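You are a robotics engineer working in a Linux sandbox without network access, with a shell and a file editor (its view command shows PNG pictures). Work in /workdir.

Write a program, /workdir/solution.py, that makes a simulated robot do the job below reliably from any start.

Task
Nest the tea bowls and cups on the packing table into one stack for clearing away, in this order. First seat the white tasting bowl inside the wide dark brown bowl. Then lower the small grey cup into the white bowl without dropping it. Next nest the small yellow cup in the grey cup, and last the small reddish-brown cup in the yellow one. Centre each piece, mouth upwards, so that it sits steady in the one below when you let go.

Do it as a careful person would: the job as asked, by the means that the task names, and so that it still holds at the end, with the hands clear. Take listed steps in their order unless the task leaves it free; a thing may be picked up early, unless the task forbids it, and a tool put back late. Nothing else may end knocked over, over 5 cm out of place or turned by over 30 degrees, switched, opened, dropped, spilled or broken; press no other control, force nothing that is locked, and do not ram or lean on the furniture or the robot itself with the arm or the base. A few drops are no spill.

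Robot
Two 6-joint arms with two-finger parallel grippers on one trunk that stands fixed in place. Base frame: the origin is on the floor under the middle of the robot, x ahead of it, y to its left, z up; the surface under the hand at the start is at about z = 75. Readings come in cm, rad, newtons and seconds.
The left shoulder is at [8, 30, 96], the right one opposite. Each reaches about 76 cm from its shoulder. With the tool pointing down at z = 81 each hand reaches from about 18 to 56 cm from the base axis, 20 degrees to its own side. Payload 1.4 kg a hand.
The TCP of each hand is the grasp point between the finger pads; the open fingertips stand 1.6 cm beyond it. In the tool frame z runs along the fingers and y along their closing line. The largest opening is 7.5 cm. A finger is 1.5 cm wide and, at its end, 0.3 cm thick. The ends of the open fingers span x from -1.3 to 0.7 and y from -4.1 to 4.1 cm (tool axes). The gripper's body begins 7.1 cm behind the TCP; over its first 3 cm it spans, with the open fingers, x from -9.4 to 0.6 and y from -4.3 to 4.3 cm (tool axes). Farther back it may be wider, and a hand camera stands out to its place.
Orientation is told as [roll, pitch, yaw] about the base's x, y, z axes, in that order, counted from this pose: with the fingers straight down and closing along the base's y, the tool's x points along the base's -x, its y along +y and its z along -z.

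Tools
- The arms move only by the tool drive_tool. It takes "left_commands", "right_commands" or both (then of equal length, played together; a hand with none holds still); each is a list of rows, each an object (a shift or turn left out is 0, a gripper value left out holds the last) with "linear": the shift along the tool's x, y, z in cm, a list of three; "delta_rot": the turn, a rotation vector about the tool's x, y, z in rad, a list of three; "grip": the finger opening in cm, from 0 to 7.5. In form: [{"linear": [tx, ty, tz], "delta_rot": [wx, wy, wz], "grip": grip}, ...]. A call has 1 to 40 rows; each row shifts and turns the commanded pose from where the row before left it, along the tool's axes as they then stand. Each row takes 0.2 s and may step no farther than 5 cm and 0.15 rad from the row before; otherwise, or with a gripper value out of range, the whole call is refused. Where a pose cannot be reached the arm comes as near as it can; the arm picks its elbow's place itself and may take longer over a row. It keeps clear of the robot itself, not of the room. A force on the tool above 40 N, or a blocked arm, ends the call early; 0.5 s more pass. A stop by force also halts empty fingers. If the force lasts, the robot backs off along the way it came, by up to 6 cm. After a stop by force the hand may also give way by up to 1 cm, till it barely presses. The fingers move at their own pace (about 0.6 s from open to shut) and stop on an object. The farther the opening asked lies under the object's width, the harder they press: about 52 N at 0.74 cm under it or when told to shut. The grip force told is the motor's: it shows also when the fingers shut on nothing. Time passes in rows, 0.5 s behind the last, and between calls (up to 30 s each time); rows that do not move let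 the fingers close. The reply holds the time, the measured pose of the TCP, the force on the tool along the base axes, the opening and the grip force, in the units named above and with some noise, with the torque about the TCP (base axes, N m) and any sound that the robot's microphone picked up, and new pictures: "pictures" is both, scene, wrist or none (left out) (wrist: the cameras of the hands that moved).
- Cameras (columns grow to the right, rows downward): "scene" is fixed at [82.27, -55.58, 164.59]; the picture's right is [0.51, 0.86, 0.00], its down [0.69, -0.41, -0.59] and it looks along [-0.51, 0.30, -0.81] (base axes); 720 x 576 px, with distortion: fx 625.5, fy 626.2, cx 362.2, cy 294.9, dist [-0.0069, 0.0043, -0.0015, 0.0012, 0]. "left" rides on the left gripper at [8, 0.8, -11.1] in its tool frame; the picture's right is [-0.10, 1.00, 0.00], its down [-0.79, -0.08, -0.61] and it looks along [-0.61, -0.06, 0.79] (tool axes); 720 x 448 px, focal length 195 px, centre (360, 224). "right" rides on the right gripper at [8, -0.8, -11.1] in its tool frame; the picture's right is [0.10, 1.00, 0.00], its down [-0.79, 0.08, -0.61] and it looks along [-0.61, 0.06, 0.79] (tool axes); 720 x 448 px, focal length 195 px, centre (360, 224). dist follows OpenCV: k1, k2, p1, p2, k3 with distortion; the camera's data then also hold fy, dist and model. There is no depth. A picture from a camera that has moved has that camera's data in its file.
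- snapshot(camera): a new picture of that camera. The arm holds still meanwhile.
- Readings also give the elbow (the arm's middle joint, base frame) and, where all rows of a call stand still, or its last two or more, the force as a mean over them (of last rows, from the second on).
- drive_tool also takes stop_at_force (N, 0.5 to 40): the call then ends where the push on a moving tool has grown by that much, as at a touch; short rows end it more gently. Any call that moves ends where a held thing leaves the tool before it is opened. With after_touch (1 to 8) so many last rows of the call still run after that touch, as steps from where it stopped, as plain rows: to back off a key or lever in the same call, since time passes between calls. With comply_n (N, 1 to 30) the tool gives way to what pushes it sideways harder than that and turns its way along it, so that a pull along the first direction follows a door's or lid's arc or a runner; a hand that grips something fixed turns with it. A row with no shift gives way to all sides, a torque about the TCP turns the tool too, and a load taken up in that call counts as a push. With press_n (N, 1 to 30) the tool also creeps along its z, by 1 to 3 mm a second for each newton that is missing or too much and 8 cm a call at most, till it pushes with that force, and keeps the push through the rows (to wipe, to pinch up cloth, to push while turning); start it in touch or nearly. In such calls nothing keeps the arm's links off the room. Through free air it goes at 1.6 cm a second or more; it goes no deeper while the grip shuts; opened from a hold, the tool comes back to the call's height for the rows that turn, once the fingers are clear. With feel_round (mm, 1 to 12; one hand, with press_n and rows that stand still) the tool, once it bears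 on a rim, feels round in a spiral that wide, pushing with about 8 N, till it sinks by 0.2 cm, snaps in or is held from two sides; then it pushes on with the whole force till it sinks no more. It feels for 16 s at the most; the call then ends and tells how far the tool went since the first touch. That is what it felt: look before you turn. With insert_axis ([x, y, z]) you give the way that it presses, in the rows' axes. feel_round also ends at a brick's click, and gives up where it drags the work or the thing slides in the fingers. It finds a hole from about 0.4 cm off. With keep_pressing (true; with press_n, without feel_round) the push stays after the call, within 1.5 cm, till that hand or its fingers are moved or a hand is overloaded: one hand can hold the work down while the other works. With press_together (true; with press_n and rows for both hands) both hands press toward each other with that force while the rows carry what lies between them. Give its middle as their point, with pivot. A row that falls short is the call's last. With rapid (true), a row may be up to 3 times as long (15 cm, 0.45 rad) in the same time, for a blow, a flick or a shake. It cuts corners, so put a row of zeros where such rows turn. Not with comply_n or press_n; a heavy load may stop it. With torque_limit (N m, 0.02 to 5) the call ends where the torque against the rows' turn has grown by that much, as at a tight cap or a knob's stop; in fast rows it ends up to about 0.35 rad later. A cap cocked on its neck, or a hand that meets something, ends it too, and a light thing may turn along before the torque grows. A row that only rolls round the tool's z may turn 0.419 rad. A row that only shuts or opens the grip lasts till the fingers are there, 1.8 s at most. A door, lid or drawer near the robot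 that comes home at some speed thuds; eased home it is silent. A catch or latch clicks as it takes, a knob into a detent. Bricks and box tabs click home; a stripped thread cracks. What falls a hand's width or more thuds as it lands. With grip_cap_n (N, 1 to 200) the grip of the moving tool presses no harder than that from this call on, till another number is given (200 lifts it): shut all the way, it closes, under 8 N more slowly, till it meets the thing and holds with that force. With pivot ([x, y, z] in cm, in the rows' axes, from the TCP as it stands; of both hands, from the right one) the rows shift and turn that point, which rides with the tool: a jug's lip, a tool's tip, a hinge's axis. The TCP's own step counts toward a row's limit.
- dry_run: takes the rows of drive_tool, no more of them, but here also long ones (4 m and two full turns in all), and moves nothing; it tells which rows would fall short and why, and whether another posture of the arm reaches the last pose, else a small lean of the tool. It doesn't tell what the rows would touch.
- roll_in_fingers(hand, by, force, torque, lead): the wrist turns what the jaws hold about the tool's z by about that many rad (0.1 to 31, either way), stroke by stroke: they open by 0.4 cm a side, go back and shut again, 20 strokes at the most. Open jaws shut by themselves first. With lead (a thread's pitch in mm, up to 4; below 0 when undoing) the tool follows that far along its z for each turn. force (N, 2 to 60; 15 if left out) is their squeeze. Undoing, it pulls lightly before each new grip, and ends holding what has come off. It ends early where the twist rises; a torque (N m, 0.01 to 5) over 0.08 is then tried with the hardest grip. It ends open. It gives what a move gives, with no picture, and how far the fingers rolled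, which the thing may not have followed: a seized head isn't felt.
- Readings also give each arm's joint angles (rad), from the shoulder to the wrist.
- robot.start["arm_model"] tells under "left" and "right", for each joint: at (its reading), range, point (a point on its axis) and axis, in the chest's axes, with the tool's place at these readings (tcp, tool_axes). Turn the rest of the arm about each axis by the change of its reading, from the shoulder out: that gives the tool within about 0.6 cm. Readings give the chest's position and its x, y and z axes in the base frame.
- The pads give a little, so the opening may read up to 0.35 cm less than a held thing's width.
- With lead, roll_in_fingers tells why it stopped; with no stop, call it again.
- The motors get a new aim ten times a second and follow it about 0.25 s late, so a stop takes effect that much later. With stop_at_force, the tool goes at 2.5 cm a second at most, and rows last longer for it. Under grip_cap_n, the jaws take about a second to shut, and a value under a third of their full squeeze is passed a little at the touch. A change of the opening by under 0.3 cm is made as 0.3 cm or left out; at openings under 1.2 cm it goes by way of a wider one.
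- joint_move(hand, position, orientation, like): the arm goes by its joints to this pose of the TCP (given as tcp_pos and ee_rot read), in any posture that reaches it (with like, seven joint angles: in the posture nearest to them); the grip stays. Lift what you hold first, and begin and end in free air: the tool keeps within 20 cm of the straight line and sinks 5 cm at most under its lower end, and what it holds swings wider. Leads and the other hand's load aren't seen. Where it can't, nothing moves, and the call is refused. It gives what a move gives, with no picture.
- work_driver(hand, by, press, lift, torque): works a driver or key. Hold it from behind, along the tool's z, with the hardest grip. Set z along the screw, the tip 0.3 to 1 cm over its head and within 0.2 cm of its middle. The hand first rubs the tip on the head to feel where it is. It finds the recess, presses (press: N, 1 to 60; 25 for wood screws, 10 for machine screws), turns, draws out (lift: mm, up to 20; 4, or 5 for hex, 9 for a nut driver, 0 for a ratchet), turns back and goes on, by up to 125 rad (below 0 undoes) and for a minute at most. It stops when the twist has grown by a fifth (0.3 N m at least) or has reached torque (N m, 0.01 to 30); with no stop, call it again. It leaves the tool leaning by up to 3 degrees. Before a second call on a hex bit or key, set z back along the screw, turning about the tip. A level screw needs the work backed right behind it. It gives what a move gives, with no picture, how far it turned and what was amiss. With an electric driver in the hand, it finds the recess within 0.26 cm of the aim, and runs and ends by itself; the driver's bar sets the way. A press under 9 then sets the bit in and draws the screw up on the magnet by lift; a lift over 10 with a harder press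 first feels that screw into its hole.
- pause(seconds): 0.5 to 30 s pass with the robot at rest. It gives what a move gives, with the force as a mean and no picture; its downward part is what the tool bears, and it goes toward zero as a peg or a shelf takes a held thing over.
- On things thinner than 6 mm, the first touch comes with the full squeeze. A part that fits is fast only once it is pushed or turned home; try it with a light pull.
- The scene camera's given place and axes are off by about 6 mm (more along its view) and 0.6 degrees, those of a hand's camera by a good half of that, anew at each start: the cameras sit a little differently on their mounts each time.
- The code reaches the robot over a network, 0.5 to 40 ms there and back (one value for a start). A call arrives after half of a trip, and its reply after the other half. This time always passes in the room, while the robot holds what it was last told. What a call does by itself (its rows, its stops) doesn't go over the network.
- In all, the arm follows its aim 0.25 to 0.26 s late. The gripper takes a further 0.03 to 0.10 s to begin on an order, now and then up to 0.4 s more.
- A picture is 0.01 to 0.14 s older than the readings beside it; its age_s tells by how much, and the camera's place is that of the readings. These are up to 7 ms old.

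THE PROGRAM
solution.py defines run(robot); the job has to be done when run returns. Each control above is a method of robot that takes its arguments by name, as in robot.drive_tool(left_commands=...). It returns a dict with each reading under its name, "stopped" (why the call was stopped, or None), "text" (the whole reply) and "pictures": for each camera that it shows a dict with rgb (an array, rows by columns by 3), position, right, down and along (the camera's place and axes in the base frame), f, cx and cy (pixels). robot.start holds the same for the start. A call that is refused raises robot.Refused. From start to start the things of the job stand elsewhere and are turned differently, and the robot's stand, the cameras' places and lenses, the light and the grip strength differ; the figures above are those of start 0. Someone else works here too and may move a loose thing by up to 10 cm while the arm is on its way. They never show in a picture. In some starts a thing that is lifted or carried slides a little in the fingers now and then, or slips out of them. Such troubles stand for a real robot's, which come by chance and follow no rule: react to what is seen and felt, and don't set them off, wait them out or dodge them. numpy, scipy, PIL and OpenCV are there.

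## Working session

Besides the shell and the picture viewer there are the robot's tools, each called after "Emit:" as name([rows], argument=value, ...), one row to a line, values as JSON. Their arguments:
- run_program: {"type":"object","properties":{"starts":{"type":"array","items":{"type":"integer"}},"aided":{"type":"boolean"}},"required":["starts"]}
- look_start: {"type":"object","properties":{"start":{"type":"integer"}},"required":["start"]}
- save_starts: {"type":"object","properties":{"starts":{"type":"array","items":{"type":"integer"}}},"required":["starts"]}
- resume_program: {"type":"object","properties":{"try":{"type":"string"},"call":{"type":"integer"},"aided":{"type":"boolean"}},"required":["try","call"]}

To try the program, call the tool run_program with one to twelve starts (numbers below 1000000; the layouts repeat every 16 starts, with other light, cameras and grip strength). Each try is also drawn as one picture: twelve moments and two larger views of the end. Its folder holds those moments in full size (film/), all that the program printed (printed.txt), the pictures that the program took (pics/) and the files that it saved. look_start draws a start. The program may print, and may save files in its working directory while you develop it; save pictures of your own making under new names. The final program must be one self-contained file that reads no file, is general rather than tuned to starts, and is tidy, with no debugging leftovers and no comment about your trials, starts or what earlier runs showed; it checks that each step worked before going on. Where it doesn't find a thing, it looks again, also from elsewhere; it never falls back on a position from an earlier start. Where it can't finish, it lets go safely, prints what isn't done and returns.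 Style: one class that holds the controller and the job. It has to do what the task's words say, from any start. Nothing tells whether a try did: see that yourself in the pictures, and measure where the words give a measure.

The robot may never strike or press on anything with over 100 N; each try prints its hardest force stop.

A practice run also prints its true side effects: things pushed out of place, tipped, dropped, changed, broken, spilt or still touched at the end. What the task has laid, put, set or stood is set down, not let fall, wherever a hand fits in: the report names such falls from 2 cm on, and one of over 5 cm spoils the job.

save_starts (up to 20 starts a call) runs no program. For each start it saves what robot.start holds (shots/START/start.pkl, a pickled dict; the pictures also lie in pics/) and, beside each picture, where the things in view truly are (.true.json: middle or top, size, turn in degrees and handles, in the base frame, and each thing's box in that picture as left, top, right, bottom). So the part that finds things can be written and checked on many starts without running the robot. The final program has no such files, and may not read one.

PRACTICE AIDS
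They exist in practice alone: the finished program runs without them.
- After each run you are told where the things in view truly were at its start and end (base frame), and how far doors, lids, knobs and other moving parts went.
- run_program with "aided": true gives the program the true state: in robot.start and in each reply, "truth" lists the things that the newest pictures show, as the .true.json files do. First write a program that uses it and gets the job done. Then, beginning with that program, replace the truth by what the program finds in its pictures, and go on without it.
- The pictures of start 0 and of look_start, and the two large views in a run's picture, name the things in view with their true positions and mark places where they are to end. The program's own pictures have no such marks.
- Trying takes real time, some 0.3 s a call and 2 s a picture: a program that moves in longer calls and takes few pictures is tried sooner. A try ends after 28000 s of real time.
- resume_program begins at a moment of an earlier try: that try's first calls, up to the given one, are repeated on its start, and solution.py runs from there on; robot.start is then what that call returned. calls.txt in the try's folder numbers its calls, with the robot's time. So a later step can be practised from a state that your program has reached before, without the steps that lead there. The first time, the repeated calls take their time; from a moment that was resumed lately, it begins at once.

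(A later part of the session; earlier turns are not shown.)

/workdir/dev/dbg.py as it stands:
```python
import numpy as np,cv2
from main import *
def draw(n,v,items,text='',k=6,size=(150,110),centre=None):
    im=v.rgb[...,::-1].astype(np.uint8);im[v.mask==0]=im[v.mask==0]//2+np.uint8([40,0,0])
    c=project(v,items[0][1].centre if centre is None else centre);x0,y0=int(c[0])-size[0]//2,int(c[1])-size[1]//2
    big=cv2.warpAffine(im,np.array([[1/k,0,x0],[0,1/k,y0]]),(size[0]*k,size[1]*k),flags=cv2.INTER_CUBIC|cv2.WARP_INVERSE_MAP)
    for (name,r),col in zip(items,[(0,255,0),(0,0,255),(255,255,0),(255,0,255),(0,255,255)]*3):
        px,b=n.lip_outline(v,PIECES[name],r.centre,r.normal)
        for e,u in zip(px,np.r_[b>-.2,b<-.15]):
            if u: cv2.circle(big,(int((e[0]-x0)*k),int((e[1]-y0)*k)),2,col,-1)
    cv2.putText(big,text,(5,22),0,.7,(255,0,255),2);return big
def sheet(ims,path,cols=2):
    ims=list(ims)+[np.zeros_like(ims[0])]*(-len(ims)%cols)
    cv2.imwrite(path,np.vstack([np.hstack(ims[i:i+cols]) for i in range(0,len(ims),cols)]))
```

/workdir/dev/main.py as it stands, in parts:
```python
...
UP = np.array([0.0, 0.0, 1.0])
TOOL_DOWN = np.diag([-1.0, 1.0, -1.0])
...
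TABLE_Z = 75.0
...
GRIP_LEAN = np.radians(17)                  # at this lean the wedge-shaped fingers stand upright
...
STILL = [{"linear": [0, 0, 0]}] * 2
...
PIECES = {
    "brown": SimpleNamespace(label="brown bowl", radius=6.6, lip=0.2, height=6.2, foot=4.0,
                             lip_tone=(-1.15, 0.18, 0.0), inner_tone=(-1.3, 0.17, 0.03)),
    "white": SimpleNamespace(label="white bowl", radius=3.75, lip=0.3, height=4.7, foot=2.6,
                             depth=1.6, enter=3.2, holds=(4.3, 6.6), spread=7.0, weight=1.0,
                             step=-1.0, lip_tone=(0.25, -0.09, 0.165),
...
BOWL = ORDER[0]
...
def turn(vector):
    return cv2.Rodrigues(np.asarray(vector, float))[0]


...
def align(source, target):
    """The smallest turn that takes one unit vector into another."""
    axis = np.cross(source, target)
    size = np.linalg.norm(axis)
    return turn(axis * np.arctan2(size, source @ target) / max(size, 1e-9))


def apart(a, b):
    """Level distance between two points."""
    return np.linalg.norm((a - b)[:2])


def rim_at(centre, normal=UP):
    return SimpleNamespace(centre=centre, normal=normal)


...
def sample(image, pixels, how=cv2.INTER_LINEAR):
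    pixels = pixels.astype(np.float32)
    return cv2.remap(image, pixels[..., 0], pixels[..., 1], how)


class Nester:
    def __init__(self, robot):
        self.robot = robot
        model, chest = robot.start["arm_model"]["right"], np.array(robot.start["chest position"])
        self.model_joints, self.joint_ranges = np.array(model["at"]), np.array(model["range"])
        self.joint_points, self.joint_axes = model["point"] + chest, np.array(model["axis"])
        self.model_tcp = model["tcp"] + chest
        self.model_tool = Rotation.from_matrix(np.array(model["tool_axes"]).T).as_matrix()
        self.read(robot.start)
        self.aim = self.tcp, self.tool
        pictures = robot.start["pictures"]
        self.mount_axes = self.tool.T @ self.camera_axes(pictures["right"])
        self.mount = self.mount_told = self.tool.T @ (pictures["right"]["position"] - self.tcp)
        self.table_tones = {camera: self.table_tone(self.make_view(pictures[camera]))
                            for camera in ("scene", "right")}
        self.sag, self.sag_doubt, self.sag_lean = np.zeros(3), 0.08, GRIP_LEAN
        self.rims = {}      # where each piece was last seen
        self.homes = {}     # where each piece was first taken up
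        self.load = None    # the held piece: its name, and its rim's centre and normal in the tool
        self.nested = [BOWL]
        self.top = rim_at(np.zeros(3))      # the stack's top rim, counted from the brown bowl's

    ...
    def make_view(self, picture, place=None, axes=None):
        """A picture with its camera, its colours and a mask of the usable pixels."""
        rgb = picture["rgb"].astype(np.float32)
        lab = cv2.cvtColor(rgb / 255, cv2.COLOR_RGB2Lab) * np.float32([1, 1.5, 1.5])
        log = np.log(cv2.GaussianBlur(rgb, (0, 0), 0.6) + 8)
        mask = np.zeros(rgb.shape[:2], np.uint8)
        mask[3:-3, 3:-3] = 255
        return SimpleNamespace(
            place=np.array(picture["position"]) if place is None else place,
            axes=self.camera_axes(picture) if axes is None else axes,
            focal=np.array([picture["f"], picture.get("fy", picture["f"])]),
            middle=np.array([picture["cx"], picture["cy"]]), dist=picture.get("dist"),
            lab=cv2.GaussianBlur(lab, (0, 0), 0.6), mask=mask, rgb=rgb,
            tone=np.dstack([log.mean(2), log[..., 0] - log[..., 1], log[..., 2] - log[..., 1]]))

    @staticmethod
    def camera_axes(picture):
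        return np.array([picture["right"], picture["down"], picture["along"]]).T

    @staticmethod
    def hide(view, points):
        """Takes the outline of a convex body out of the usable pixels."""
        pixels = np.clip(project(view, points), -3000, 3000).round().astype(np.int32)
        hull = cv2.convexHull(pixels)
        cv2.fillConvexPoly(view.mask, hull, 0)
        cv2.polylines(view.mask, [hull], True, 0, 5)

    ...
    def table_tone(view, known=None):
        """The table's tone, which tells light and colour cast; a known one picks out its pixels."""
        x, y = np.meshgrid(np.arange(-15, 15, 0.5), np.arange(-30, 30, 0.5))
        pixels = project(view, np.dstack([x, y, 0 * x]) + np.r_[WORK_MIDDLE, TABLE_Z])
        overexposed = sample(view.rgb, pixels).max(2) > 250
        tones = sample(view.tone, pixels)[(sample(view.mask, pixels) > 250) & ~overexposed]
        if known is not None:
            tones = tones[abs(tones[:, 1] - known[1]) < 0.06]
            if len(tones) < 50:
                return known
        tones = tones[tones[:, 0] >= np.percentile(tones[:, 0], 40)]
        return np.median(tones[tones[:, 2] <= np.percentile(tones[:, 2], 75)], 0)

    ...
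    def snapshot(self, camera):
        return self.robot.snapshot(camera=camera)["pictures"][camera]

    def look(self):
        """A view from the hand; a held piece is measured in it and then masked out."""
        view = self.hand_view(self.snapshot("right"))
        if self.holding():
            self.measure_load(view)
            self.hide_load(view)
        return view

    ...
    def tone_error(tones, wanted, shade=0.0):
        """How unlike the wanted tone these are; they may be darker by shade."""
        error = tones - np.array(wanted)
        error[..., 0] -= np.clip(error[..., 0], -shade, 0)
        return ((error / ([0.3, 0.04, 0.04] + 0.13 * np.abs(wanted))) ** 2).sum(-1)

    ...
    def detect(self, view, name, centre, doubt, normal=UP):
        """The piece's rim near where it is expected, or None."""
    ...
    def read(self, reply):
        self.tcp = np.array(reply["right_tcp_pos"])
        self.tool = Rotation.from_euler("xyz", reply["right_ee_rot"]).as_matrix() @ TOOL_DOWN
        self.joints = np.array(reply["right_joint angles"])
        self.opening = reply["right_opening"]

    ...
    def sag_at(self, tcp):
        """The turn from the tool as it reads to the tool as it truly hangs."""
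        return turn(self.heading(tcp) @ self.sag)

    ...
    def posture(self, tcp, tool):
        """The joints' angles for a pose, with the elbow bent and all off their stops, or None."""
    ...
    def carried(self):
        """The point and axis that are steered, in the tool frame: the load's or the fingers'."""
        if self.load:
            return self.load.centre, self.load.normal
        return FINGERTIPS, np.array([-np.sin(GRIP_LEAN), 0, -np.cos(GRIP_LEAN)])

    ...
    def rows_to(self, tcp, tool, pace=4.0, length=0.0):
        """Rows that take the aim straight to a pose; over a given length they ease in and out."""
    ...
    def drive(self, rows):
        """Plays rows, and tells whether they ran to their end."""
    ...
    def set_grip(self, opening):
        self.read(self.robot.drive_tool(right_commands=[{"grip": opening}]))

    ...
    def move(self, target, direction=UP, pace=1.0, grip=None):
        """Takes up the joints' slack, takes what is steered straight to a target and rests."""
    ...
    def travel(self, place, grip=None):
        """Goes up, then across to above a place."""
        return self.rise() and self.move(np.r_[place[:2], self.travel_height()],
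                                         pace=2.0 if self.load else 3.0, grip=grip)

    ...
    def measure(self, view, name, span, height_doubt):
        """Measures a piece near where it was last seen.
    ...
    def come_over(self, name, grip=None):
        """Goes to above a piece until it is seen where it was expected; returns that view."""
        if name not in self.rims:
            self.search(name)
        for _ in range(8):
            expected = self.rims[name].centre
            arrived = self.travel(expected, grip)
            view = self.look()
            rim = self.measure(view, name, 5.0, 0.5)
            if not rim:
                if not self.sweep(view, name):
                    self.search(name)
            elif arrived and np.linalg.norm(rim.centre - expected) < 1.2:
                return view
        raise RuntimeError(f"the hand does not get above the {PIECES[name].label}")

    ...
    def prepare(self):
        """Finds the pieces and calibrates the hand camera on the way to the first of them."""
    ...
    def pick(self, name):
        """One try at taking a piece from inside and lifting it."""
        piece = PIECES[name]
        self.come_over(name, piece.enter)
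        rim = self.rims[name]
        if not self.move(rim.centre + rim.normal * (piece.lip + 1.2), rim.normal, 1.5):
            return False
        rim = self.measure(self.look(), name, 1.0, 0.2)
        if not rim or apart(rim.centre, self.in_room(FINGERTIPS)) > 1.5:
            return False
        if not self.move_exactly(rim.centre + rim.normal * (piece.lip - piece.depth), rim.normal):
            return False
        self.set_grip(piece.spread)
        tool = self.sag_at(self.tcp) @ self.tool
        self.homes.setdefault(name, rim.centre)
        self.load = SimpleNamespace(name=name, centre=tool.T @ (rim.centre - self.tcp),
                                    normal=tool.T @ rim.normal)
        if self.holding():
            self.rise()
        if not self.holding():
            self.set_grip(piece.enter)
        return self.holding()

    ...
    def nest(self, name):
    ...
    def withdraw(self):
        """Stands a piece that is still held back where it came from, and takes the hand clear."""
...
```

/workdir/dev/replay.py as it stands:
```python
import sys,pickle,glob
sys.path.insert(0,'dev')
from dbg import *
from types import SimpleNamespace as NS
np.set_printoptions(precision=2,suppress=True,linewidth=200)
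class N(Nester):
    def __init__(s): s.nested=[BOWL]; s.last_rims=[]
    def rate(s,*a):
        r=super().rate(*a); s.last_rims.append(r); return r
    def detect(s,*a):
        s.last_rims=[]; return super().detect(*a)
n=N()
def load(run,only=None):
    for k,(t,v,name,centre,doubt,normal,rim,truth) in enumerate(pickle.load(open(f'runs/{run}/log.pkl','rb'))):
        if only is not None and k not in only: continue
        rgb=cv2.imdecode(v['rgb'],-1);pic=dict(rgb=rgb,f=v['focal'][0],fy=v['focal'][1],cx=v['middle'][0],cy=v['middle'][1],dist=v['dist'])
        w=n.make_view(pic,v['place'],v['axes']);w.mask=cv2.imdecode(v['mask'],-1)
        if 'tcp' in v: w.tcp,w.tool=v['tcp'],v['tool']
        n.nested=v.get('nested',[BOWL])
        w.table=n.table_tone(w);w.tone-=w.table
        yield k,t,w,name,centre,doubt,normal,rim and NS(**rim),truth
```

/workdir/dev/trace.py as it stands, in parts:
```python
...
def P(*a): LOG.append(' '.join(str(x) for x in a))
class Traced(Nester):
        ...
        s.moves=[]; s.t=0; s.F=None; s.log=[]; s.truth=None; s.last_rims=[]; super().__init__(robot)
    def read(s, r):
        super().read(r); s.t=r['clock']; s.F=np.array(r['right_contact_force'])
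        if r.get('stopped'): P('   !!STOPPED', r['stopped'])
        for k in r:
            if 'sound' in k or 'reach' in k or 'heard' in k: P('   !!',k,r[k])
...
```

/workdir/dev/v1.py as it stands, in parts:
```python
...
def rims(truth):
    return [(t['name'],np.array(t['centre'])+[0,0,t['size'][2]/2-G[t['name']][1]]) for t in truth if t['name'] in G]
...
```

```bash
cd /workdir && python3 - <<'EOF'
s=open('dev/main.py').read()
def rep(a,b):
    global s
    assert s.count(a)==1,(a,s.count(a)); s=s.replace(a,b)
rep('''        """A picture with its camera, its colours and a mask of the usable pixels."""
''','''        """A picture with its camera, its colours and a mask of the usable pixels.

        The last channel of tone marks the overexposed pixels.
        """
''')
rep('''mask=mask, rgb=rgb,
            tone=np.dstack([log.mean(2), log[..., 0] - log[..., 1], log[..., 2] - log[..., 1]]))''',
'''mask=mask,
            tone=np.dstack([log.mean(2), log[..., ::2] - log[..., 1:2], rgb.max(2) > 250]))''')
rep('''        overexposed = sample(view.rgb, pixels).max(2) > 250
        tones = sample(view.tone, pixels)[(sample(view.mask, pixels) > 250) & ~overexposed]
''','''        tones = sample(view.tone, pixels)
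        tones = tones[(sample(view.mask, pixels) > 250) & (tones[..., 3] == 0)]
''')
rep('''        """How unlike the wanted tone these are; they may be darker by shade."""
        error = tones - np.array(wanted)
        error[..., 0] -= np.clip(error[..., 0], -shade, 0)
''','''        """How unlike the wanted tone these are; shade may darken them and glare bleach them."""
        error = tones[..., :3] - np.array(wanted)
        error[..., 0] -= np.clip(error[..., 0], -shade, 0)
        error[..., 1:] *= 1 - tones[..., 3:]
''')
open('dev/main.py','w').write(s)
EOF
cat > dev/tglare.py <<'EOF'
import sys,pickle,glob,importlib,numpy as np,cv2
sys.path.insert(0,'dev')
from multiprocessing import Pool
np.set_printoptions(precision=2,suppress=True,linewidth=200)
H=dict(brown=81.0,white=79.4,grey=78.18,yellow=78.18,red=78.18)
def job(run):
    mods={k:importlib.import_module(k) for k in('main_v7','main')}
    out=[];done=set()
    for k,(t,v,name,centre,doubt,normal,rim,truth) in enumerate(pickle.load(open(run,'rb'))):
        if not rim or doubt[0]!=5 or name in done or 'tcp' not in v or abs(rim['centre'][2]-H[name])>1: continue
        done.add(name)
        rgb0=cv2.imdecode(v['rgb'],-1); mask=cv2.imdecode(v['mask'],-1)
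        level=np.percentile(rgb0[60:220,200:520].max(2),70)
        for target in LEVELS:
            rgb=np.clip(rgb0*(target/level if target else 1),0,255).astype(np.uint8)
            for tag,m,hd in(('old','main_v7',.5),('glare','main',.5),('both','main',.25)):
                M=mods[m]; n=M.Nester.__new__(M.Nester)
                w=n.make_view(dict(rgb=rgb,f=v['focal'][0],fy=v['focal'][1],cx=v['middle'][0],cy=v['middle'][1],dist=v['dist']),v['place'],v['axes']); w.mask=mask
                w.tone-=n.table_tone(w)
                r=n.detect(w,name,np.r_[centre[:2],rim['centre'][2]-.1],(5,hd,max(doubt[2],.012)))
                out.append((run,k,name,target,tag,None if r is None else r.centre-rim['centre'],r and r.quality))
    return out
LEVELS=(0,260,290)
if __name__=='__main__':
    runs=sorted(glob.glob('runs/01[59]*/log.pkl')+glob.glob('runs/029*/log.pkl')+glob.glob('runs/041*/log.pkl'))
    with Pool(2) as P: R=sum(P.map(job,runs,1),[])
    pickle.dump(R,open('tmp/glare.pkl','wb'))
    for target in LEVELS:
        for name in H:
            for tag in('old','glare','both'):
                S=[r for r in R if r[2:5]==(name,target,tag)];G=[r for r in S if r[5] is not None]
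                print(target,name,tag,len(S),'missed',len(S)-len(G),'wrong',sum(np.linalg.norm(r[5])>.5 for r in G),'dz',np.percentile([r[5][2] for r in G] or [0],[0,50,100]),'q',np.percentile([r[6] for r in G] or [0],[0,50]))
EOF
time python3 dev/tglare.py
```

```text
0 brown old 21 missed 0 wrong 0 dz [-0.01 -0.    0.02] q [0.63 0.71]
0 brown glare 21 missed 0 wrong 0 dz [-0.01 -0.    0.02] q [0.63 0.72]
0 brown both 21 missed 0 wrong 0 dz [-0.01 -0.01  0.01] q [0.63 0.7 ]
0 white old 21 missed 0 wrong 0 dz [-0.04 -0.01  0.01] q [0.85 0.93]
0 white glare 21 missed 0 wrong 0 dz [-0.04 -0.01  0.01] q [0.85 0.93]
0 white both 21 missed 0 wrong 0 dz [-0.05 -0.02 -0.  ] q [0.85 0.93]
0 grey old 21 missed 0 wrong 0 dz [-0.04 -0.    0.05] q [0.69 0.77]
0 grey glare 21 missed 0 wrong 0 dz [-0.04 -0.    0.05] q [0.69 0.77]
0 grey both 21 missed 0 wrong 0 dz [-0.05 -0.02  0.01] q [0.69 0.77]
0 yellow old 21 missed 0 wrong 0 dz [-0.02 -0.    0.04] q [0.79 0.88]
0 yellow glare 21 missed 0 wrong 0 dz [-0.02 -0.    0.04] q [0.81 0.89]
0 yellow both 21 missed 0 wrong 0 dz [-0.04 -0.02  0.02] q [0.84 0.89]
0 red old 21 missed 0 wrong 0 dz [-0.01  0.    0.03] q [0.88 0.94]
0 red glare 21 missed 0 wrong 0 dz [-0.01  0.    0.03] q [0.88 0.94]
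0 red both 21 missed 0 wrong 0 dz [-0.03 -0.01  0.01] q [0.88 0.94]
260 brown old 21 missed 0 wrong 0 dz [-0.01 -0.    0.02] q [0.59 0.67]
260 brown glare 21 missed 0 wrong 0 dz [-0.01 -0.    0.02] q [0.6  0.67]
260 brown both 21 missed 0 wrong 0 dz [-0.02 -0.01  0.07] q [0.6  0.67]
260 white old 21 missed 0 wrong 0 dz [0.04 0.08 0.21] q [0.75 0.92]
260 white glare 21 missed 0 wrong 0 dz [0.04 0.08 0.21] q [0.78 0.93]
260 white both 21 missed 0 wrong 0 dz [0.02 0.06 0.18] q [0.81 0.93]
260 grey old 21 missed 1 wrong 2 dz [-1.29  0.06  0.12] q [0.51 0.68]
260 grey glare 21 missed 0 wrong 1 dz [-1.05  0.07  0.12] q [0.6  0.68]
260 grey both 21 missed 0 wrong 0 dz [-0.09  0.03  0.08] q [0.58 0.67]
260 yellow old 21 missed 0 wrong 14 dz [-1.14 -0.94  0.  ] q [0.56 0.73]
260 yellow glare 21 missed 0 wrong 2 dz [-1.01 -0.12  0.  ] q [0.79 0.89]
260 yellow both 21 missed 0 wrong 0 dz [-0.2  -0.11 -0.02] q [0.68 0.89]
260 red old 21 missed 0 wrong 0 dz [-0.01  0.01  0.03] q [0.89 0.93]
260 red glare 21 missed 0 wrong 0 dz [-0.01  0.01  0.03] q [0.89 0.93]
260 red both 21 missed 0 wrong 0 dz [-0.02 -0.01  0.02] q [0.88 0.93]
290 brown old 21 missed 1 wrong 0 dz [-0.02 -0.    0.08] q [0.61 0.65]
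290 brown glare 21 missed 0 wrong 0 dz [-0.02 -0.    0.08] q [0.51 0.65]
290 brown both 21 missed 1 wrong 0 dz [-0.02 -0.01  0.06] q [0.62 0.66]
290 white old 21 missed 1 wrong 0 dz [0.1  0.15 0.37] q [0.59 0.83]
290 white glare 21 missed 0 wrong 0 dz [0.1  0.15 0.37] q [0.52 0.83]
290 white both 21 missed 0 wrong 0 dz [0.01 0.1  0.3 ] q [0.52 0.83]
290 grey old 21 missed 8 wrong 1 dz [-1.16  0.13  0.25] q [0.5  0.55]
290 grey glare 21 missed 4 wrong 1 dz [-1.15  0.09  0.25] q [0.51 0.57]
290 grey both 21 missed 4 wrong 0 dz [-0.04  0.05  0.16] q [0.51 0.57]
290 yellow old 21 missed 3 wrong 18 dz [-1.52 -1.25 -0.86] q [0.53 0.63]
290 yellow glare 21 missed 0 wrong 2 dz [-1.24 -0.02  0.09] q [0.67 0.81]
290 yellow both 21 missed 0 wrong 1 dz [-0.68 -0.03  0.05] q [0.67 0.81]
290 red old 21 missed 0 wrong 0 dz [-0.01  0.02  0.05] q [0.84 0.88]
290 red glare 21 missed 0 wrong 0 dz [-0.01  0.02  0.05] q [0.82 0.87]
290 red both 21 missed 0 wrong 0 dz [-0.02 -0.    0.04] q [0.82 0.88]
real	3m58.863s
user	7m40.073s
sys	0m1.194s
```

```bash
cd /workdir && python3 - <<'EOF'
s=open('dev/main.py').read()
def rep(a,b):
    global s
    assert s.count(a)==1,(a,s.count(a)); s=s.replace(a,b)
rep('''        self.sag, self.sag_doubt, self.sag_lean = np.zeros(3), 0.08, GRIP_LEAN
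''','''        self.table_z, self.table_doubt = TABLE_Z, 0.5       # its height as the arm reads it
        self.sag, self.sag_doubt, self.sag_lean = np.zeros(3), 0.08, GRIP_LEAN
''')
rep('''    @staticmethod
    def rim_height(name):
        """The height of a piece's rim when it stands on the table."""
        return TABLE_Z + ''','''    def rim_height(self, name):
        """The height of a piece's rim when it stands on the table."""
        return self.table_z + ''')
rep('''            expected = self.rims[name].centre
            arrived = self.travel(expected, grip)
            view = self.look()
            rim = self.measure(view, name, 5.0, 0.5)
''','''            expected, height_doubt = self.rims[name].centre, 0.5
            if name not in self.homes:
                expected[2], height_doubt = self.rim_height(name), self.table_doubt
            arrived = self.travel(expected, grip)
            view = self.look()
            rim = self.measure(view, name, 5.0, height_doubt)
''')
rep('''            elif arrived and np.linalg.norm(rim.centre - expected) < 1.2:''','''            elif arrived and apart(rim.centre, expected) < 1.2:''')
rep('''                rim = self.rims[name]
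                self.top = rim_at(rim.centre - self.rims[BOWL].centre, rim.normal)
''','''                rim, bowl = self.rims[name], self.rims[BOWL]
                self.top = rim_at(rim.centre - bowl.centre, rim.normal)
                self.table_z += bowl.centre[2] - self.rim_height(BOWL)
                self.table_doubt = 0.25
''')
open('dev/main.py','w').write(s)
t=open('dev/trace.py').read()
t=t.replace("    def read(s, r):","    def make_view(s, p, *a):\n        v=super().make_view(p,*a); v.rgb=p['rgb']; return v\n    def read(s, r):",1)
open('dev/trace.py','w').write(t)
t=open('dev/replay.py').read()
t=t.replace("w.mask=cv2.imdecode(v['mask'],-1)","w.mask=cv2.imdecode(v['mask'],-1);w.rgb=rgb")
open('dev/replay.py','w').write(t)
EOF
cat > dev/probe.py <<'EOF'
import numpy as np
from scipy.spatial.transform import Rotation
def run(robot):
    st={'r':robot.start}
    def show(tag):
        r=st['r']; t=robot.snapshot(camera='right')['truth']; p=np.array(r['right_tcp_pos'])
        c=sorted((t for t in t if t['name'] in('tea cup','tasting bowl') and np.linalg.norm(np.array(t['centre'])-p)<9),key=lambda t:-t['centre'][2])
        print(tag,'tcp',r['right_tcp_pos'],'F',r['right_contact_force'],'op',r['right_opening'],[(x['centre'],x['yaw'],x['tilt']) for x in c],r['stopped'] or '')
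    def tool(): return Rotation.from_euler('xyz',st['r']['right_ee_rot']).as_matrix()@np.diag([-1.,1,-1])
    def go(rows,**k): st['r']=robot.drive_tool(right_commands=rows,**k)
    def shift(v,n=4): go([{'linear':(tool().T@np.array(v)/n).tolist()}]*n+[{'linear':[0,0,0]}]*2)
    def twist(v,n=3):
        w=tool().T@np.array(v)/n
        go([{'delta_rot':w.tolist()}]*n+[{'delta_rot':(-w).tolist()}]*(2*n)+[{'delta_rot':w.tolist()}]*n,pivot=[0,0,1.2])
    def test(tag):
        show(tag); shift([0,0,2.5]); show('    lifted'); shift([0,0,-2.5])
    show('start')
    go([{'grip':1.6}]); test('close')
    go([{'grip':0.3}]); test('shut')
    go([{'grip':1.6}]); test('reopen')
    twist([0,0,.3]); test('roll')
    shift([0,0,-1.2]); show('pressed'); twist([0,0,.3]); show('pressed roll'); shift([0,0,1.2]); test('after')
    shift([0,0,-1.2]); twist([.15,0,0]); show('rock x'); shift([0,0,1.2]); test('after')
    shift([0,0,-1.2]); twist([0,.15,0]); show('rock y'); shift([0,0,1.2]); test('after')
EOF
cp dev/probe.py solution.py
```

```text
(no output)
```

Emit:
resume_program(try="043_start750015", call=93, aided=true)

```text
start 750015: the program ran to its end; ended at 228 s after 46 calls; force stops 0; side effects: clean cup is still touched; picture: runs/047_start750015/film.png
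truly, at the start (base frame, cm): tasting bowl middle [39.0, -15.0, 77.3], turned 90.0 degrees; slop bowl middle [41.9, -34.7, 78.1], turned 92.0 degrees; tea cup middle [58.8, -20.6, 76.7], turned 90.0 degrees; tea cup middle [42.1, -50.3, 76.7], turned 109.0 degrees; tea cup middle [56.9, -42.9, 76.7], turned 125.0 degrees; display turntable plug middle [37.0, 49.0, 85.0], turned 90.0 degrees; display turntable cord middle [40.6, 44.7, 76.6]; turntable plate middle [53.5, 37.0, 79.0], turned to -0.0 degrees (shut 0.0, open 360.0); tea cloth middle [41.9, 11.3, 75.1], its own corners [[48.0, -0.9, 75.1], [51.4, 20.6, 75.1], [36.4, 23.2, 75.1], [33.0, 1.8, 75.2]], 100% lying open; display turntable middle [54.8, 37.0, 76.7], turned 90.0 degrees; tea jar middle [56.7, -31.3, 78.3], turned 90.0 degrees; teapot lid middle [52.5, -17.0, 81.0], turned 122.0 degrees; rubber stamp middle [42.0, -65.0, 78.9], turned 90.0 degrees; teapot middle [51.9, -17.7, 77.8], turned 52.0 degrees; cork stopper middle [64.1, -33.3, 81.6], turned 90.0 degrees; worn gift box lid middle [60.7, 5.2, 82.0], turned 92.0 degrees
truly, at the end (base frame, cm): tasting bowl middle [43.2, -34.4, 77.9], turned 32.0 degrees; slop bowl middle [41.9, -34.7, 78.1], turned 92.0 degrees; tea cup middle [43.0, -34.5, 77.8], turned 61.0 degrees; tea cup middle [42.9, -34.4, 80.2], turned 127.0 degrees; tea cup middle [56.9, -42.9, 76.7], turned 125.0 degrees; tea jar middle [56.7, -31.3, 78.3], turned 90.0 degrees; teapot middle [51.9, -17.7, 77.8], turned 52.0 degrees; teapot lid middle [52.5, -17.0, 81.0], turned 122.0 degrees; cork stopper middle [64.1, -33.3, 81.6], turned 90.0 degrees; tea caddy middle [64.1, -33.3, 78.2], turned 90.0 degrees; clay teapot middle [65.9, -26.0, 77.7], turned -16.0 degrees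; clay teapot lid middle [66.9, -26.3, 80.7], turned 90.0 degrees; old order slip middle [56.0, -57.5, 75.0], its own corners [[59.6, -64.6, 75.0], [61.4, -51.7, 75.0], [52.4, -50.4, 75.0], [50.6, -63.3, 75.0]], 100% lying open; display turntable plug middle [37.0, 49.0, 85.0], turned 90.0 degrees; teapot middle [59.2, -11.0, 77.9], turned 2.0 degrees; teapot lid middle [60.2, -11.0, 81.2], turned 162.0 degrees
truly, parts that move: turntable plate turns from 0 (shut) to 360 (open) degrees: -0 at the start, -0 to -0 on the way, -0 at the end; ink pad lid turns from 0 (shut) to 180 (open) degrees: 180 at the start, 180 to 180 on the way, 180 at the end
[42.1, -34.5, 77.9], 44.0, 0), ([42.2, -34.2, 77.9], 75.0, 1)] 
    lifted tcp [41.47, -34.86, 82.79] F [0.6, 0.3, -1.6] op 0.41 [([41.9, -33.7, 82.0], 127.0, 15), ([42.1, -34.5, 77.9], 44.0, 0), ([42.1, -34.2, 77.8], 75.0, 0)] 
reopen tcp [41.94, -34.91, 81.19] F [-1.2, 0.9, 1.0] op 1.56 [([42.3, -34.2, 80.3], 126.0, 10), ([42.1, -34.3, 77.9], 45.0, 0), ([42.3, -34.4, 77.8], 77.0, 0)] 
    lifted tcp [41.5, -34.86, 82.76] F [0.0, 0.2, -3.2] op 1.56 [([41.9, -34.1, 81.7], 127.0, 9), ([42.1, -34.3, 77.9], 45.0, 0), ([42.0, -34.3, 77.8], 78.0, 0)] 
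roll tcp [42.1, -34.91, 80.79] F [-2.3, 2.1, 0.1] op 1.59 [([42.5, -34.1, 79.8], 126.0, 10), ([42.3, -34.4, 77.9], 42.0, 0), ([42.4, -34.2, 77.8], 69.0, 0)] 
    lifted tcp [41.56, -34.82, 82.73] F [0.4, 0.7, -2.7] op 1.59 [([42.0, -34.0, 81.7], 126.0, 9), ([42.3, -34.4, 77.9], 42.0, 0), ([42.1, -34.2, 77.8], 67.0, 0)] 
pressed tcp [42.44, -34.97, 80.68] F [-2.0, 0.6, 6.5] op 1.59 [([42.9, -34.2, 79.8], 126.0, 11), ([42.5, -34.4, 77.9], 42.0, 0), ([42.7, -34.3, 77.8], 68.0, 0)] 
pressed roll tcp [43.42, -35.06, 80.74] F [-3.1, 0.7, 2.9] op 1.59 [([43.9, -34.3, 79.8], 126.0, 12), ([43.6, -34.5, 77.9], 30.0, 0), ([43.7, -34.5, 77.8], 67.0, 0)] 
after tcp [42.53, -34.97, 80.83] F [-0.1, 0.6, -2.3] op 1.59 [([43.0, -34.2, 79.9], 126.0, 10), ([43.0, -34.4, 77.9], 31.0, 0), ([42.8, -34.3, 77.8], 67.0, 0)] 
    lifted tcp [41.63, -34.85, 82.75] F [0.4, 0.1, -2.3] op 1.59 [([42.0, -34.1, 81.7], 126.0, 9), ([43.0, -34.3, 77.9], 31.0, 0), ([42.8, -34.4, 77.8], 64.0, 0)] 
rock x tcp [43.23, -35.18, 80.74] F [-2.1, 2.0, 4.5] op 1.59 [([43.7, -34.4, 79.8], 127.0, 12), ([43.3, -34.4, 77.9], 31.0, 0), ([43.5, -34.5, 77.8], 64.0, 1)] 
after tcp [42.75, -35.12, 80.86] F [1.1, 0.8, -2.6] op 1.59 [([43.2, -34.3, 79.8], 127.0, 10), ([43.2, -34.4, 77.9], 31.0, 0), ([43.0, -34.4, 77.8], 64.0, 0)] 
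    lifted tcp [41.87, -34.95, 82.67] F [0.9, 0.9, -2.2] op 1.59 [([42.2, -34.2, 81.7], 127.0, 9), ([42.7, -34.3, 77.9], 31.0, 0), ([42.5, -34.4, 77.8], 64.0, 0)] 
rock y tcp [43.63, -35.05, 80.79] F [-2.5, 1.6, 1.5] op 1.59 [([44.1, -34.3, 79.9], 127.0, 13), ([43.7, -34.4, 77.9], 32.0, 0), ([43.9, -34.5, 77.9], 66.0, 1)] 
after tcp [43.1, -34.95, 80.91] F [0.8, 0.1, -2.1] op 1.59 [([43.5, -34.3, 79.9], 127.0, 12), ([43.5, -34.4, 77.9], 32.0, 0), ([43.2, -34.5, 77.9], 66.0, 2)] 
    lifted tcp [42.01, -34.91, 82.62] F [-0.4, -0.4, -4.0] op 1.59 [([42.3, -34.3, 81.6], 127.0, 9), ([43.2, -34.4, 77.9], 32.0, 0), ([43.0, -34.5, 77.8], 61.0, 0)]
```

```bash
cd /workdir && cat runs/038_start490009/printed.txt | cut -c1-200 | head -60; cat > dev/kick3.py <<'EOF'

class K(Nester):
    yaw=0.0
    def posture_for(s, target, direction=UP):
        point, axis = s.carried()
        heading = turn(UP*s.yaw)@s.heading(target)
        tool = align(heading @ TOOL_DOWN @ axis, direction) @ heading @ TOOL_DOWN
        tcp = target - tool @ point
        return s.posture(tcp, s.sag_at(tcp).T @ tool)
def run(robot):
    s=K(robot); s.prepare(); s.nest('white')
    name='yellow'; piece=PIECES[name]; rng=np.random.default_rng(int(abs(robot.start['pictures']['scene']['position'][0])*1000))
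    s.come_over(name,piece.enter); rim=s.rims[name]
    s.move(rim.centre+UP*1.4); rim=s.measure(s.look(),name,1,.2)
    def tr():
        r=robot.snapshot(camera='right')['truth']
        t=min((t for t in r if t['name']=='tea cup'),key=lambda t:apart(np.array(t['centre']),s.tcp))
        return np.array([*t['centre'],t['yaw'],t['tilt']])
    b=t0=tr(); piece.holds=(1.6,9)
    for m in MODES:
        out=[];ops=[]
        for k in range(COUNT):
            s.yaw=rng.uniform(-.3,.3); depth=rng.uniform(*DEPTH)
            c=rim.centre+np.r_[(b-t0)[:2],0]
            s.move(c+UP*(piece.lip-depth),pace=1.0)
            ask=piece.spread
            if m!='firm':
                ask=2.3
                while ask<4.6:
                    ask+=.31; s.set_grip(ask)
                    if s.opening<ask-.15: break
                if m=='slowfirm': ask=piece.spread
                if m=='medium': ask+=.31
            if m!='gentle': s.set_grip(ask)
            o=s.opening; ops.append((ask,o))
            tool=s.sag_at(s.tcp)@s.tool
            s.load=SimpleNamespace(name=name,centre=tool.T@(c-s.tcp),normal=tool.T@UP)
            s.move(rim.centre+UP*1.0); s.move(rim.centre-UP*.1,pace=.5)
            s.drive(s.rows_to(s.tcp,s.tool)+STILL)
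            s.load=None; s.set_grip(piece.enter); s.move(rim.centre+UP*.6,pace=1.5)
            a=b; b=tr(); d=b-a
            turned=abs((d[3]+180)%360-180)
            out.append((round(depth,1),o,round(float(np.linalg.norm((b[:3]-np.r_[rim.centre[:2]*0+t0[:2],t0[2]]))),1),int(turned)))
            if b[2]-t0[2]>.5 or b[4]>10: print(m,'STUCK at',k,out[-1],b); print(m,len(out),'events',[e for e in out if e[2]>.5]); return
        print(m,len(out),'events',[e for e in out if e[2]>.5],'shift',np.percentile([e[2] for e in out],[50,90]),'open',np.mean(ops,0).round(2),np.std(ops,0).round(2))
    s.withdraw()
MODES=['gentle','medium','slowfirm','firm'];COUNT=20;DEPTH=(1.8,2.2)
EOF
cat dev/main.py dev/kick3.py > solution.py
```

```text
cap 200 t 191.3 op 3.59 ff 0.0 tcp [55.75, -45.27, 78.44]
   shut t 192.5 op 1.56 ff 0.1 tcp [55.5, -45.18, 78.21]
cap 30 t 198.0 op 3.67 ff 0.2 tcp [55.86, -45.29, 78.58]
   shut t 199.5 op 1.64 ff 0.0 tcp [55.8, -45.27, 78.51]
cap 15 t 205.0 op 3.63 ff 0.0 tcp [55.73, -45.25, 78.51]
clock: 205.0
left_tcp_pos: [30.53, 30.24, 100.31]
left_ee_rot: [0.007, 0.002, 0.0]
left_contact_force: [-0.5, 0.4, 0.5]
left_mean force: [0.04, -0.11, 0.08]
left_torque: [-0.04, 0.02, 0.02]
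left_opening: 7.49
left_finger_force: 0.1
left_joint angles: [-0.003, 0.07, 0.0, 1.662, 1.412, 1.578, -0.003]
left_elbow: [9.78, 30.03, 122.3]
right_tcp_pos: [55.73, -45.25, 78.51]
right_ee_rot: [-0.035, -0.332, -0.288]
right_contact_force: [-3.8, 0.8, 1.4]
right_mean force: [-3.65, 1.12, 1.46]
right_torque: [-0.02, -0.04, 0.03]
right_opening: 3.63
right_finger_force: 0.0
right_joint angles: [-0.286, 1.004, 0.0, 1.11, 0.696, 1.607, 0.002]
right_elbow: [29.3, -36.81, 110.21]
right joints allow a turn about the tool's z of: [2.094, -2.094]
chest position: [-0.0, 0.01, 96.0]
chest axes: [[1.0, 0.0, 0.0], [0.0, 1.0, 0.0], [0.0, 0.0, 1.0]]
   shut t 206.9 op 1.52 ff 0.1 tcp [55.37, -45.3, 78.13]
cap 8 t 212.4 op 3.67 ff 0.0 tcp [55.86, -45.34, 78.58]
   shut t 214.2 op 1.56 ff 0.1 tcp [55.44, -45.2, 78.23]
cap 4 t 219.7 op 3.67 ff 0.0 tcp [55.79, -45.26, 78.56]
   shut t 221.6 op 1.6 ff 0.0 tcp [55.24, -45.13, 78.0]
cap 200 t 227.1 op 3.67 ff 0.1 tcp [55.99, -45.31, 78.79]
   shut t 228.2 op 1.6 ff 0.0 tcp [55.52, -45.22, 78.35]
ask 2.9 t 229.2 op 2.89 ff 0.0 tcp [55.49, -45.2, 78.33]
ask 3.2 t 230.4 op 3.2 ff 0.2 tcp [55.48, -45.23, 78.33]
ask 3.5 t 231.6 op 3.43 ff 0.0 tcp [55.63, -45.28, 78.42]
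ask 3.8 t 232.8 op 3.55 ff 0.0 tcp [55.69, -45.3, 78.49]
ask 4.1 t 238.3 op 3.63 ff 0.1 tcp [55.78, -45.33, 78.54]
ask 4.4 t 243.9 op 3.67 ff 0.0 tcp [55.79, -45.34, 78.56]
ask 5.2 t 249.4 op 3.71 ff 0.1 tcp [55.81, -45.3, 78.57]
ask 7.5 t 254.9 op 3.71 ff 0.0 tcp [55.83, -45.33, 78.59]
```

Emit:
run_program(starts=[750015,490009,1602], aided=true)

```text
start 750015: the program ran to its end; ended at 1534 s after 914 calls; force stops 0; side effects: none; picture: runs/048_start750015/film.png
truly, at the start (base frame, cm): tasting bowl middle [39.0, -15.0, 77.3], turned 90.0 degrees; slop bowl middle [41.9, -34.7, 78.1], turned 92.0 degrees; tea cup middle [58.8, -20.6, 76.7], turned 90.0 degrees; tea cup middle [42.1, -50.3, 76.7], turned 109.0 degrees; tea cup middle [56.9, -42.9, 76.7], turned 125.0 degrees; display turntable plug middle [37.0, 49.0, 85.0], turned 90.0 degrees; display turntable cord middle [40.6, 44.7, 76.6]; turntable plate middle [53.5, 37.0, 79.0], turned to -0.0 degrees (shut 0.0, open 360.0); tea cloth middle [41.9, 11.3, 75.1], its own corners [[48.0, -0.9, 75.1], [51.4, 20.6, 75.1], [36.4, 23.2, 75.1], [33.0, 1.8, 75.2]], 100% lying open; display turntable middle [54.8, 37.0, 76.7], turned 90.0 degrees; tea jar middle [56.7, -31.3, 78.3], turned 90.0 degrees; teapot lid middle [52.5, -17.0, 81.0], turned 122.0 degrees; rubber stamp middle [42.0, -65.0, 78.9], turned 90.0 degrees; teapot middle [51.9, -17.7, 77.8], turned 52.0 degrees; cork stopper middle [64.1, -33.3, 81.6], turned 90.0 degrees; worn gift box lid middle [60.7, 5.2, 82.0], turned 92.0 degrees
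truly, at the end (base frame, cm): tasting bowl middle [42.0, -34.6, 77.9], turned 57.0 degrees; slop bowl middle [41.9, -34.7, 78.1], turned 92.0 degrees; tea cup middle [58.8, -20.6, 76.7], turned 90.0 degrees; tea cup middle [42.0, -49.6, 76.7], turned 25.0 degrees; tea cup middle [56.9, -42.9, 76.7], turned 125.0 degrees; display turntable plug middle [37.0, 49.0, 85.0], turned 90.0 degrees; teapot lid middle [52.5, -17.0, 81.0], turned 122.0 degrees; tea jar middle [56.7, -31.3, 78.3], turned 90.0 degrees; teapot middle [51.9, -17.7, 77.8], turned 52.0 degrees; display turntable cord middle [40.6, 44.7, 76.6]; cork stopper middle [64.1, -33.3, 81.6], turned 90.0 degrees; turntable plate middle [53.5, 37.0, 79.0], turned to -0.0 degrees (shut 0.0, open 360.0); tea cloth middle [41.9, 11.3, 75.1], its own corners [[48.0, -0.9, 75.1], [51.4, 20.6, 75.1], [36.4, 23.2, 75.1], [33.0, 1.8, 75.2]], 100% lying open; tea caddy middle [64.1, -33.3, 78.2], turned 90.0 degrees; display turntable middle [54.8, 37.0, 76.7], turned 90.0 degrees; teapot lid middle [60.2, -11.0, 81.2], turned 162.0 degrees
truly, parts that move: turntable plate turns from 0 (shut) to 360 (open) degrees: -0 at the start, -0 to -0 on the way, -0 at the end; ink pad lid turns from 0 (shut) to 180 (open) degrees: 180 at the start, 180 to 180 on the way, 180 at the end
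The white bowl is 0.1 cm off centre, -0.0 cm above its seat and tilted by 1 degrees.
gentle 20 events [(2.2, 3.06, 0.6, 1), (2.1, 3.22, 0.6, 2), (2.1, 3.15, 0.6, 1)] shift [0.4 0.6] open [3.57 3.28] [0.14 0.11]
medium 20 events [(1.8, 3.56, 0.7, 2), (1.8, 3.36, 0.7, 3), (1.9, 3.45, 0.8, 2), (1.9, 3.4, 0.6, 1), (2.2, 3.5, 0.6, 0), (1.9, 3.54, 0.8, 4), (2.0, 3.29, 0.7, 2), (2.1, 3.22, 0.7, 2), (1.9, 3.45, 0.7, 5), (1.9, 3.43, 0.8, 4), (2.2, 3.24, 0.6, 3), (2.2, 3.38, 0.6, 1), (2.1, 3.56, 0.6, 3), (2.1, 3.52, 0.6, 4), (2.0, 3.38, 0.6, 1), (2.1, 3.52, 0.6, 1)] shift [0.6 0.8] open [3.97 3.44] [0.15 0.11]
slowfirm 20 events [(1.9, 3.38, 0.9, 6), (1.9, 3.33, 0.9, 1), (2.1, 3.38, 0.6, 7), (2.2, 3.4, 0.7, 0), (2.1, 3.63, 0.6, 2), (2.0, 3.4, 0.8, 3), (1.9, 3.5, 0.9, 0), (2.1, 3.45, 0.9, 1), (2.0, 3.54, 0.8, 2), (1.8, 3.63, 0.8, 3), (1.9, 3.68, 0.6, 2), (1.9, 3.61, 0.9, 3), (1.8, 3.5, 0.9, 1), (2.0, 3.47, 0.7, 1), (2.2, 3.52, 0.7, 6)] shift [0.7 0.9] open [5.2  3.49] [0.  0.1]
firm 20 events [(2.1, 3.61, 0.7, 4), (1.9, 3.68, 0.7, 1), (2.1, 3.52, 0.7, 1), (2.1, 3.52, 0.8, 2), (2.0, 3.5, 1.1, 7), (1.9, 3.61, 0.6, 0), (2.1, 3.54, 1.3, 3), (2.2, 3.52, 0.6, 2), (2.2, 3.47, 1.0, 4), (1.8, 3.61, 1.2, 3), (1.9, 3.52, 0.9, 0), (2.0, 3.61, 0.8, 1), (2.0, 3.33, 0.9, 3), (2.1, 3.5, 1.0, 5), (1.9, 3.54, 0.8, 8), (2.0, 3.27, 0.9, 3), (2.0, 3.61, 0.7, 5)] shift [0.8  1.11] open [5.2  3.53] [0.   0.09]

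start 490009: the program ran to its end; ended at 804 s after 526 calls; force stops 0; side effects: clean cup is still touched; picture: runs/048_start490009/film.png
truly, at the start (base frame, cm): tasting bowl middle [38.4, -12.4, 77.3], turned 0.0 degrees; slop bowl middle [41.6, -39.7, 78.1], turned -1.0 degrees; tea cup middle [58.8, -20.6, 76.7], turned 90.0 degrees; tea cup middle [41.0, -54.5, 76.7], turned 53.0 degrees; tea cup middle [56.2, -45.1, 76.7], turned 13.0 degrees; display turntable plug middle [37.0, 49.0, 85.0], turned 90.0 degrees; display turntable cord middle [40.6, 44.7, 76.6]; turntable plate middle [53.5, 37.0, 79.0], turned to -0.0 degrees (shut 0.0, open 360.0); tea cloth middle [41.9, 11.3, 75.1], its own corners [[48.0, -0.9, 75.1], [51.4, 20.6, 75.1], [36.4, 23.2, 75.1], [33.0, 1.8, 75.2]], 100% lying open; display turntable middle [54.8, 37.0, 76.7], turned 90.0 degrees; tea jar middle [56.7, -31.3, 78.3], turned 90.0 degrees; teapot lid middle [52.5, -17.0, 81.0], turned 122.0 degrees; teapot middle [51.9, -17.7, 77.8], turned 52.0 degrees; rubber stamp middle [42.0, -65.0, 78.9], turned 90.0 degrees; cork stopper middle [64.1, -33.3, 81.6], turned 90.0 degrees; tea caddy middle [64.1, -33.3, 78.2], turned 90.0 degrees
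truly, at the end (base frame, cm): tasting bowl middle [41.4, -39.7, 77.9], turned -39.0 degrees; slop bowl middle [41.6, -39.7, 78.1], turned -1.0 degrees; tea cup middle [58.8, -20.6, 76.7], turned 90.0 degrees; tea cup middle [40.9, -54.4, 79.0], turned 79.0 degrees; tea cup middle [56.2, -45.1, 76.7], turned 13.0 degrees; rubber stamp middle [42.0, -65.0, 78.9], turned 90.0 degrees; old order slip middle [56.0, -57.5, 75.0], its own corners [[59.6, -64.6, 75.0], [61.4, -51.7, 75.0], [52.4, -50.4, 75.0], [50.6, -63.3, 75.0]], 100% lying open; ink pad lid middle [40.1, -77.0, 75.3], turned to 180.0 degrees (shut 0.0, open 180.0); ink pad middle [47.6, -77.0, 75.7], turned 90.0 degrees; display turntable plug middle [37.0, 49.0, 85.0], turned 90.0 degrees; order pad middle [57.8, -74.0, 75.5], turned 92.0 degrees; tea jar middle [56.7, -31.3, 78.3], turned 90.0 degrees; display turntable cord middle [40.6, 44.7, 76.6]; tea caddy middle [64.1, -33.3, 78.2], turned 90.0 degrees; cork stopper middle [64.1, -33.3, 81.6], turned 90.0 degrees; turntable plate middle [53.5, 37.0, 79.0], turned to -0.0 degrees (shut 0.0, open 360.0)
truly, parts that move: turntable plate turns from 0 (shut) to 360 (open) degrees: -0 at the start, -0 to -0 on the way, -0 at the end; ink pad lid turns from 0 (shut) to 180 (open) degrees: 180 at the start, 180 to 180 on the way, 180 at the end
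The white bowl is 0.3 cm off centre, -0.0 cm above its seat and tilted by 0 degrees.
gentle 20 events [] shift [0.25 0.4 ] open [3.51 3.22] [0.19 0.14]
medium 20 events [(2.1, 2.65, 0.6, 1), (2.0, 3.55, 0.6, 2), (2.1, 3.39, 0.6, 0)] shift [0.4 0.6] open [3.82 3.31] [0.22 0.18]
slowfirm STUCK at 2 (2.2, 2.81, 2.3, 3) [ 40.9 -54.4  79.   79.    4. ]
slowfirm 3 events [(2.2, 2.81, 2.3, 3)]

start 1602: the program ran to its end; ended at 431 s after 286 calls; force stops 0; side effects: clean cup is still touched; picture: runs/048_start1602/film.png
truly, at the start (base frame, cm): tasting bowl middle [39.0, -15.0, 77.3], turned 90.0 degrees; slop bowl middle [40.0, -36.0, 78.1], turned -156.0 degrees; tea cup middle [58.8, -20.6, 76.7], turned 90.0 degrees; tea cup middle [38.4, -52.8, 76.7], turned 106.0 degrees; tea cup middle [57.1, -46.3, 76.7], turned 29.0 degrees; display turntable plug middle [37.0, 49.0, 85.0], turned 90.0 degrees; display turntable cord middle [40.6, 44.8, 76.6]; turntable plate middle [53.5, 37.0, 79.0], turned to -0.0 degrees (shut 0.0, open 360.0); tea cloth middle [41.9, 11.4, 75.1], its own corners [[48.0, -0.8, 75.1], [51.4, 20.6, 75.1], [36.4, 23.2, 75.1], [33.0, 1.8, 75.2]], 100% lying open; display turntable middle [54.8, 37.0, 76.7], turned 90.0 degrees; teapot lid middle [52.5, -17.0, 81.0], turned 122.0 degrees; teapot middle [51.9, -17.7, 77.8], turned 52.0 degrees; tea jar middle [56.7, -31.3, 78.3], turned 90.0 degrees; cork stopper middle [64.1, -33.3, 81.6], turned 90.0 degrees; rubber stamp middle [42.0, -65.0, 78.9], turned 90.0 degrees; worn gift box lid middle [60.7, 5.3, 82.0], turned 92.0 degrees
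truly, at the end (base frame, cm): tasting bowl middle [40.2, -35.9, 77.9], turned 57.0 degrees; slop bowl middle [40.0, -36.0, 78.1], turned -156.0 degrees; tea cup middle [58.8, -20.6, 76.7], turned 90.0 degrees; tea cup middle [38.1, -52.6, 78.9], turned 103.0 degrees; tea cup middle [57.1, -46.3, 76.7], turned 29.0 degrees; rubber stamp middle [42.0, -65.0, 78.9], turned 90.0 degrees; old order slip middle [56.0, -57.5, 75.0], its own corners [[59.6, -64.5, 75.0], [61.4, -51.7, 75.0], [52.5, -50.4, 75.0], [50.7, -63.3, 75.0]], 100% lying open; ink pad lid middle [40.2, -77.0, 75.3], turned to 180.0 degrees (shut 0.0, open 180.0); display turntable plug middle [37.0, 49.0, 85.0], turned 90.0 degrees; ink pad middle [47.6, -77.0, 75.7], turned 90.0 degrees; tea jar middle [56.7, -31.3, 78.3], turned 90.0 degrees; order pad middle [57.8, -74.0, 75.5], turned 92.0 degrees; turntable plate middle [53.5, 37.0, 79.0], turned to -0.0 degrees (shut 0.0, open 360.0); cork stopper middle [64.1, -33.3, 81.6], turned 90.0 degrees; tea caddy middle [64.1, -33.3, 78.2], turned 90.0 degrees; tea cloth middle [41.9, 11.4, 75.1], its own corners [[48.0, -0.8, 75.1], [51.4, 20.6, 75.1], [36.4, 23.2, 75.1], [33.0, 1.8, 75.2]], 100% lying open
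truly, parts that move: turntable plate turns from 0 (shut) to 360 (open) degrees: -0 at the start, -0 to -0 on the way, -0 at the end; ink pad lid turns from 0 (shut) to 180 (open) degrees: 180 at the start, 180 to 180 on the way, 180 at the end
The white bowl is 0.1 cm off centre, +0.1 cm above its seat and tilted by 1 degrees.
gentle 20 events [] shift [0.15 0.3 ] open [3.25 2.98] [0.18 0.19]
medium STUCK at 3 (2.1, 3.35, 2.2, 1) [ 38.1 -52.6  78.9 103.    3. ]
medium 4 events [(2.1, 3.35, 2.2, 1)]
```

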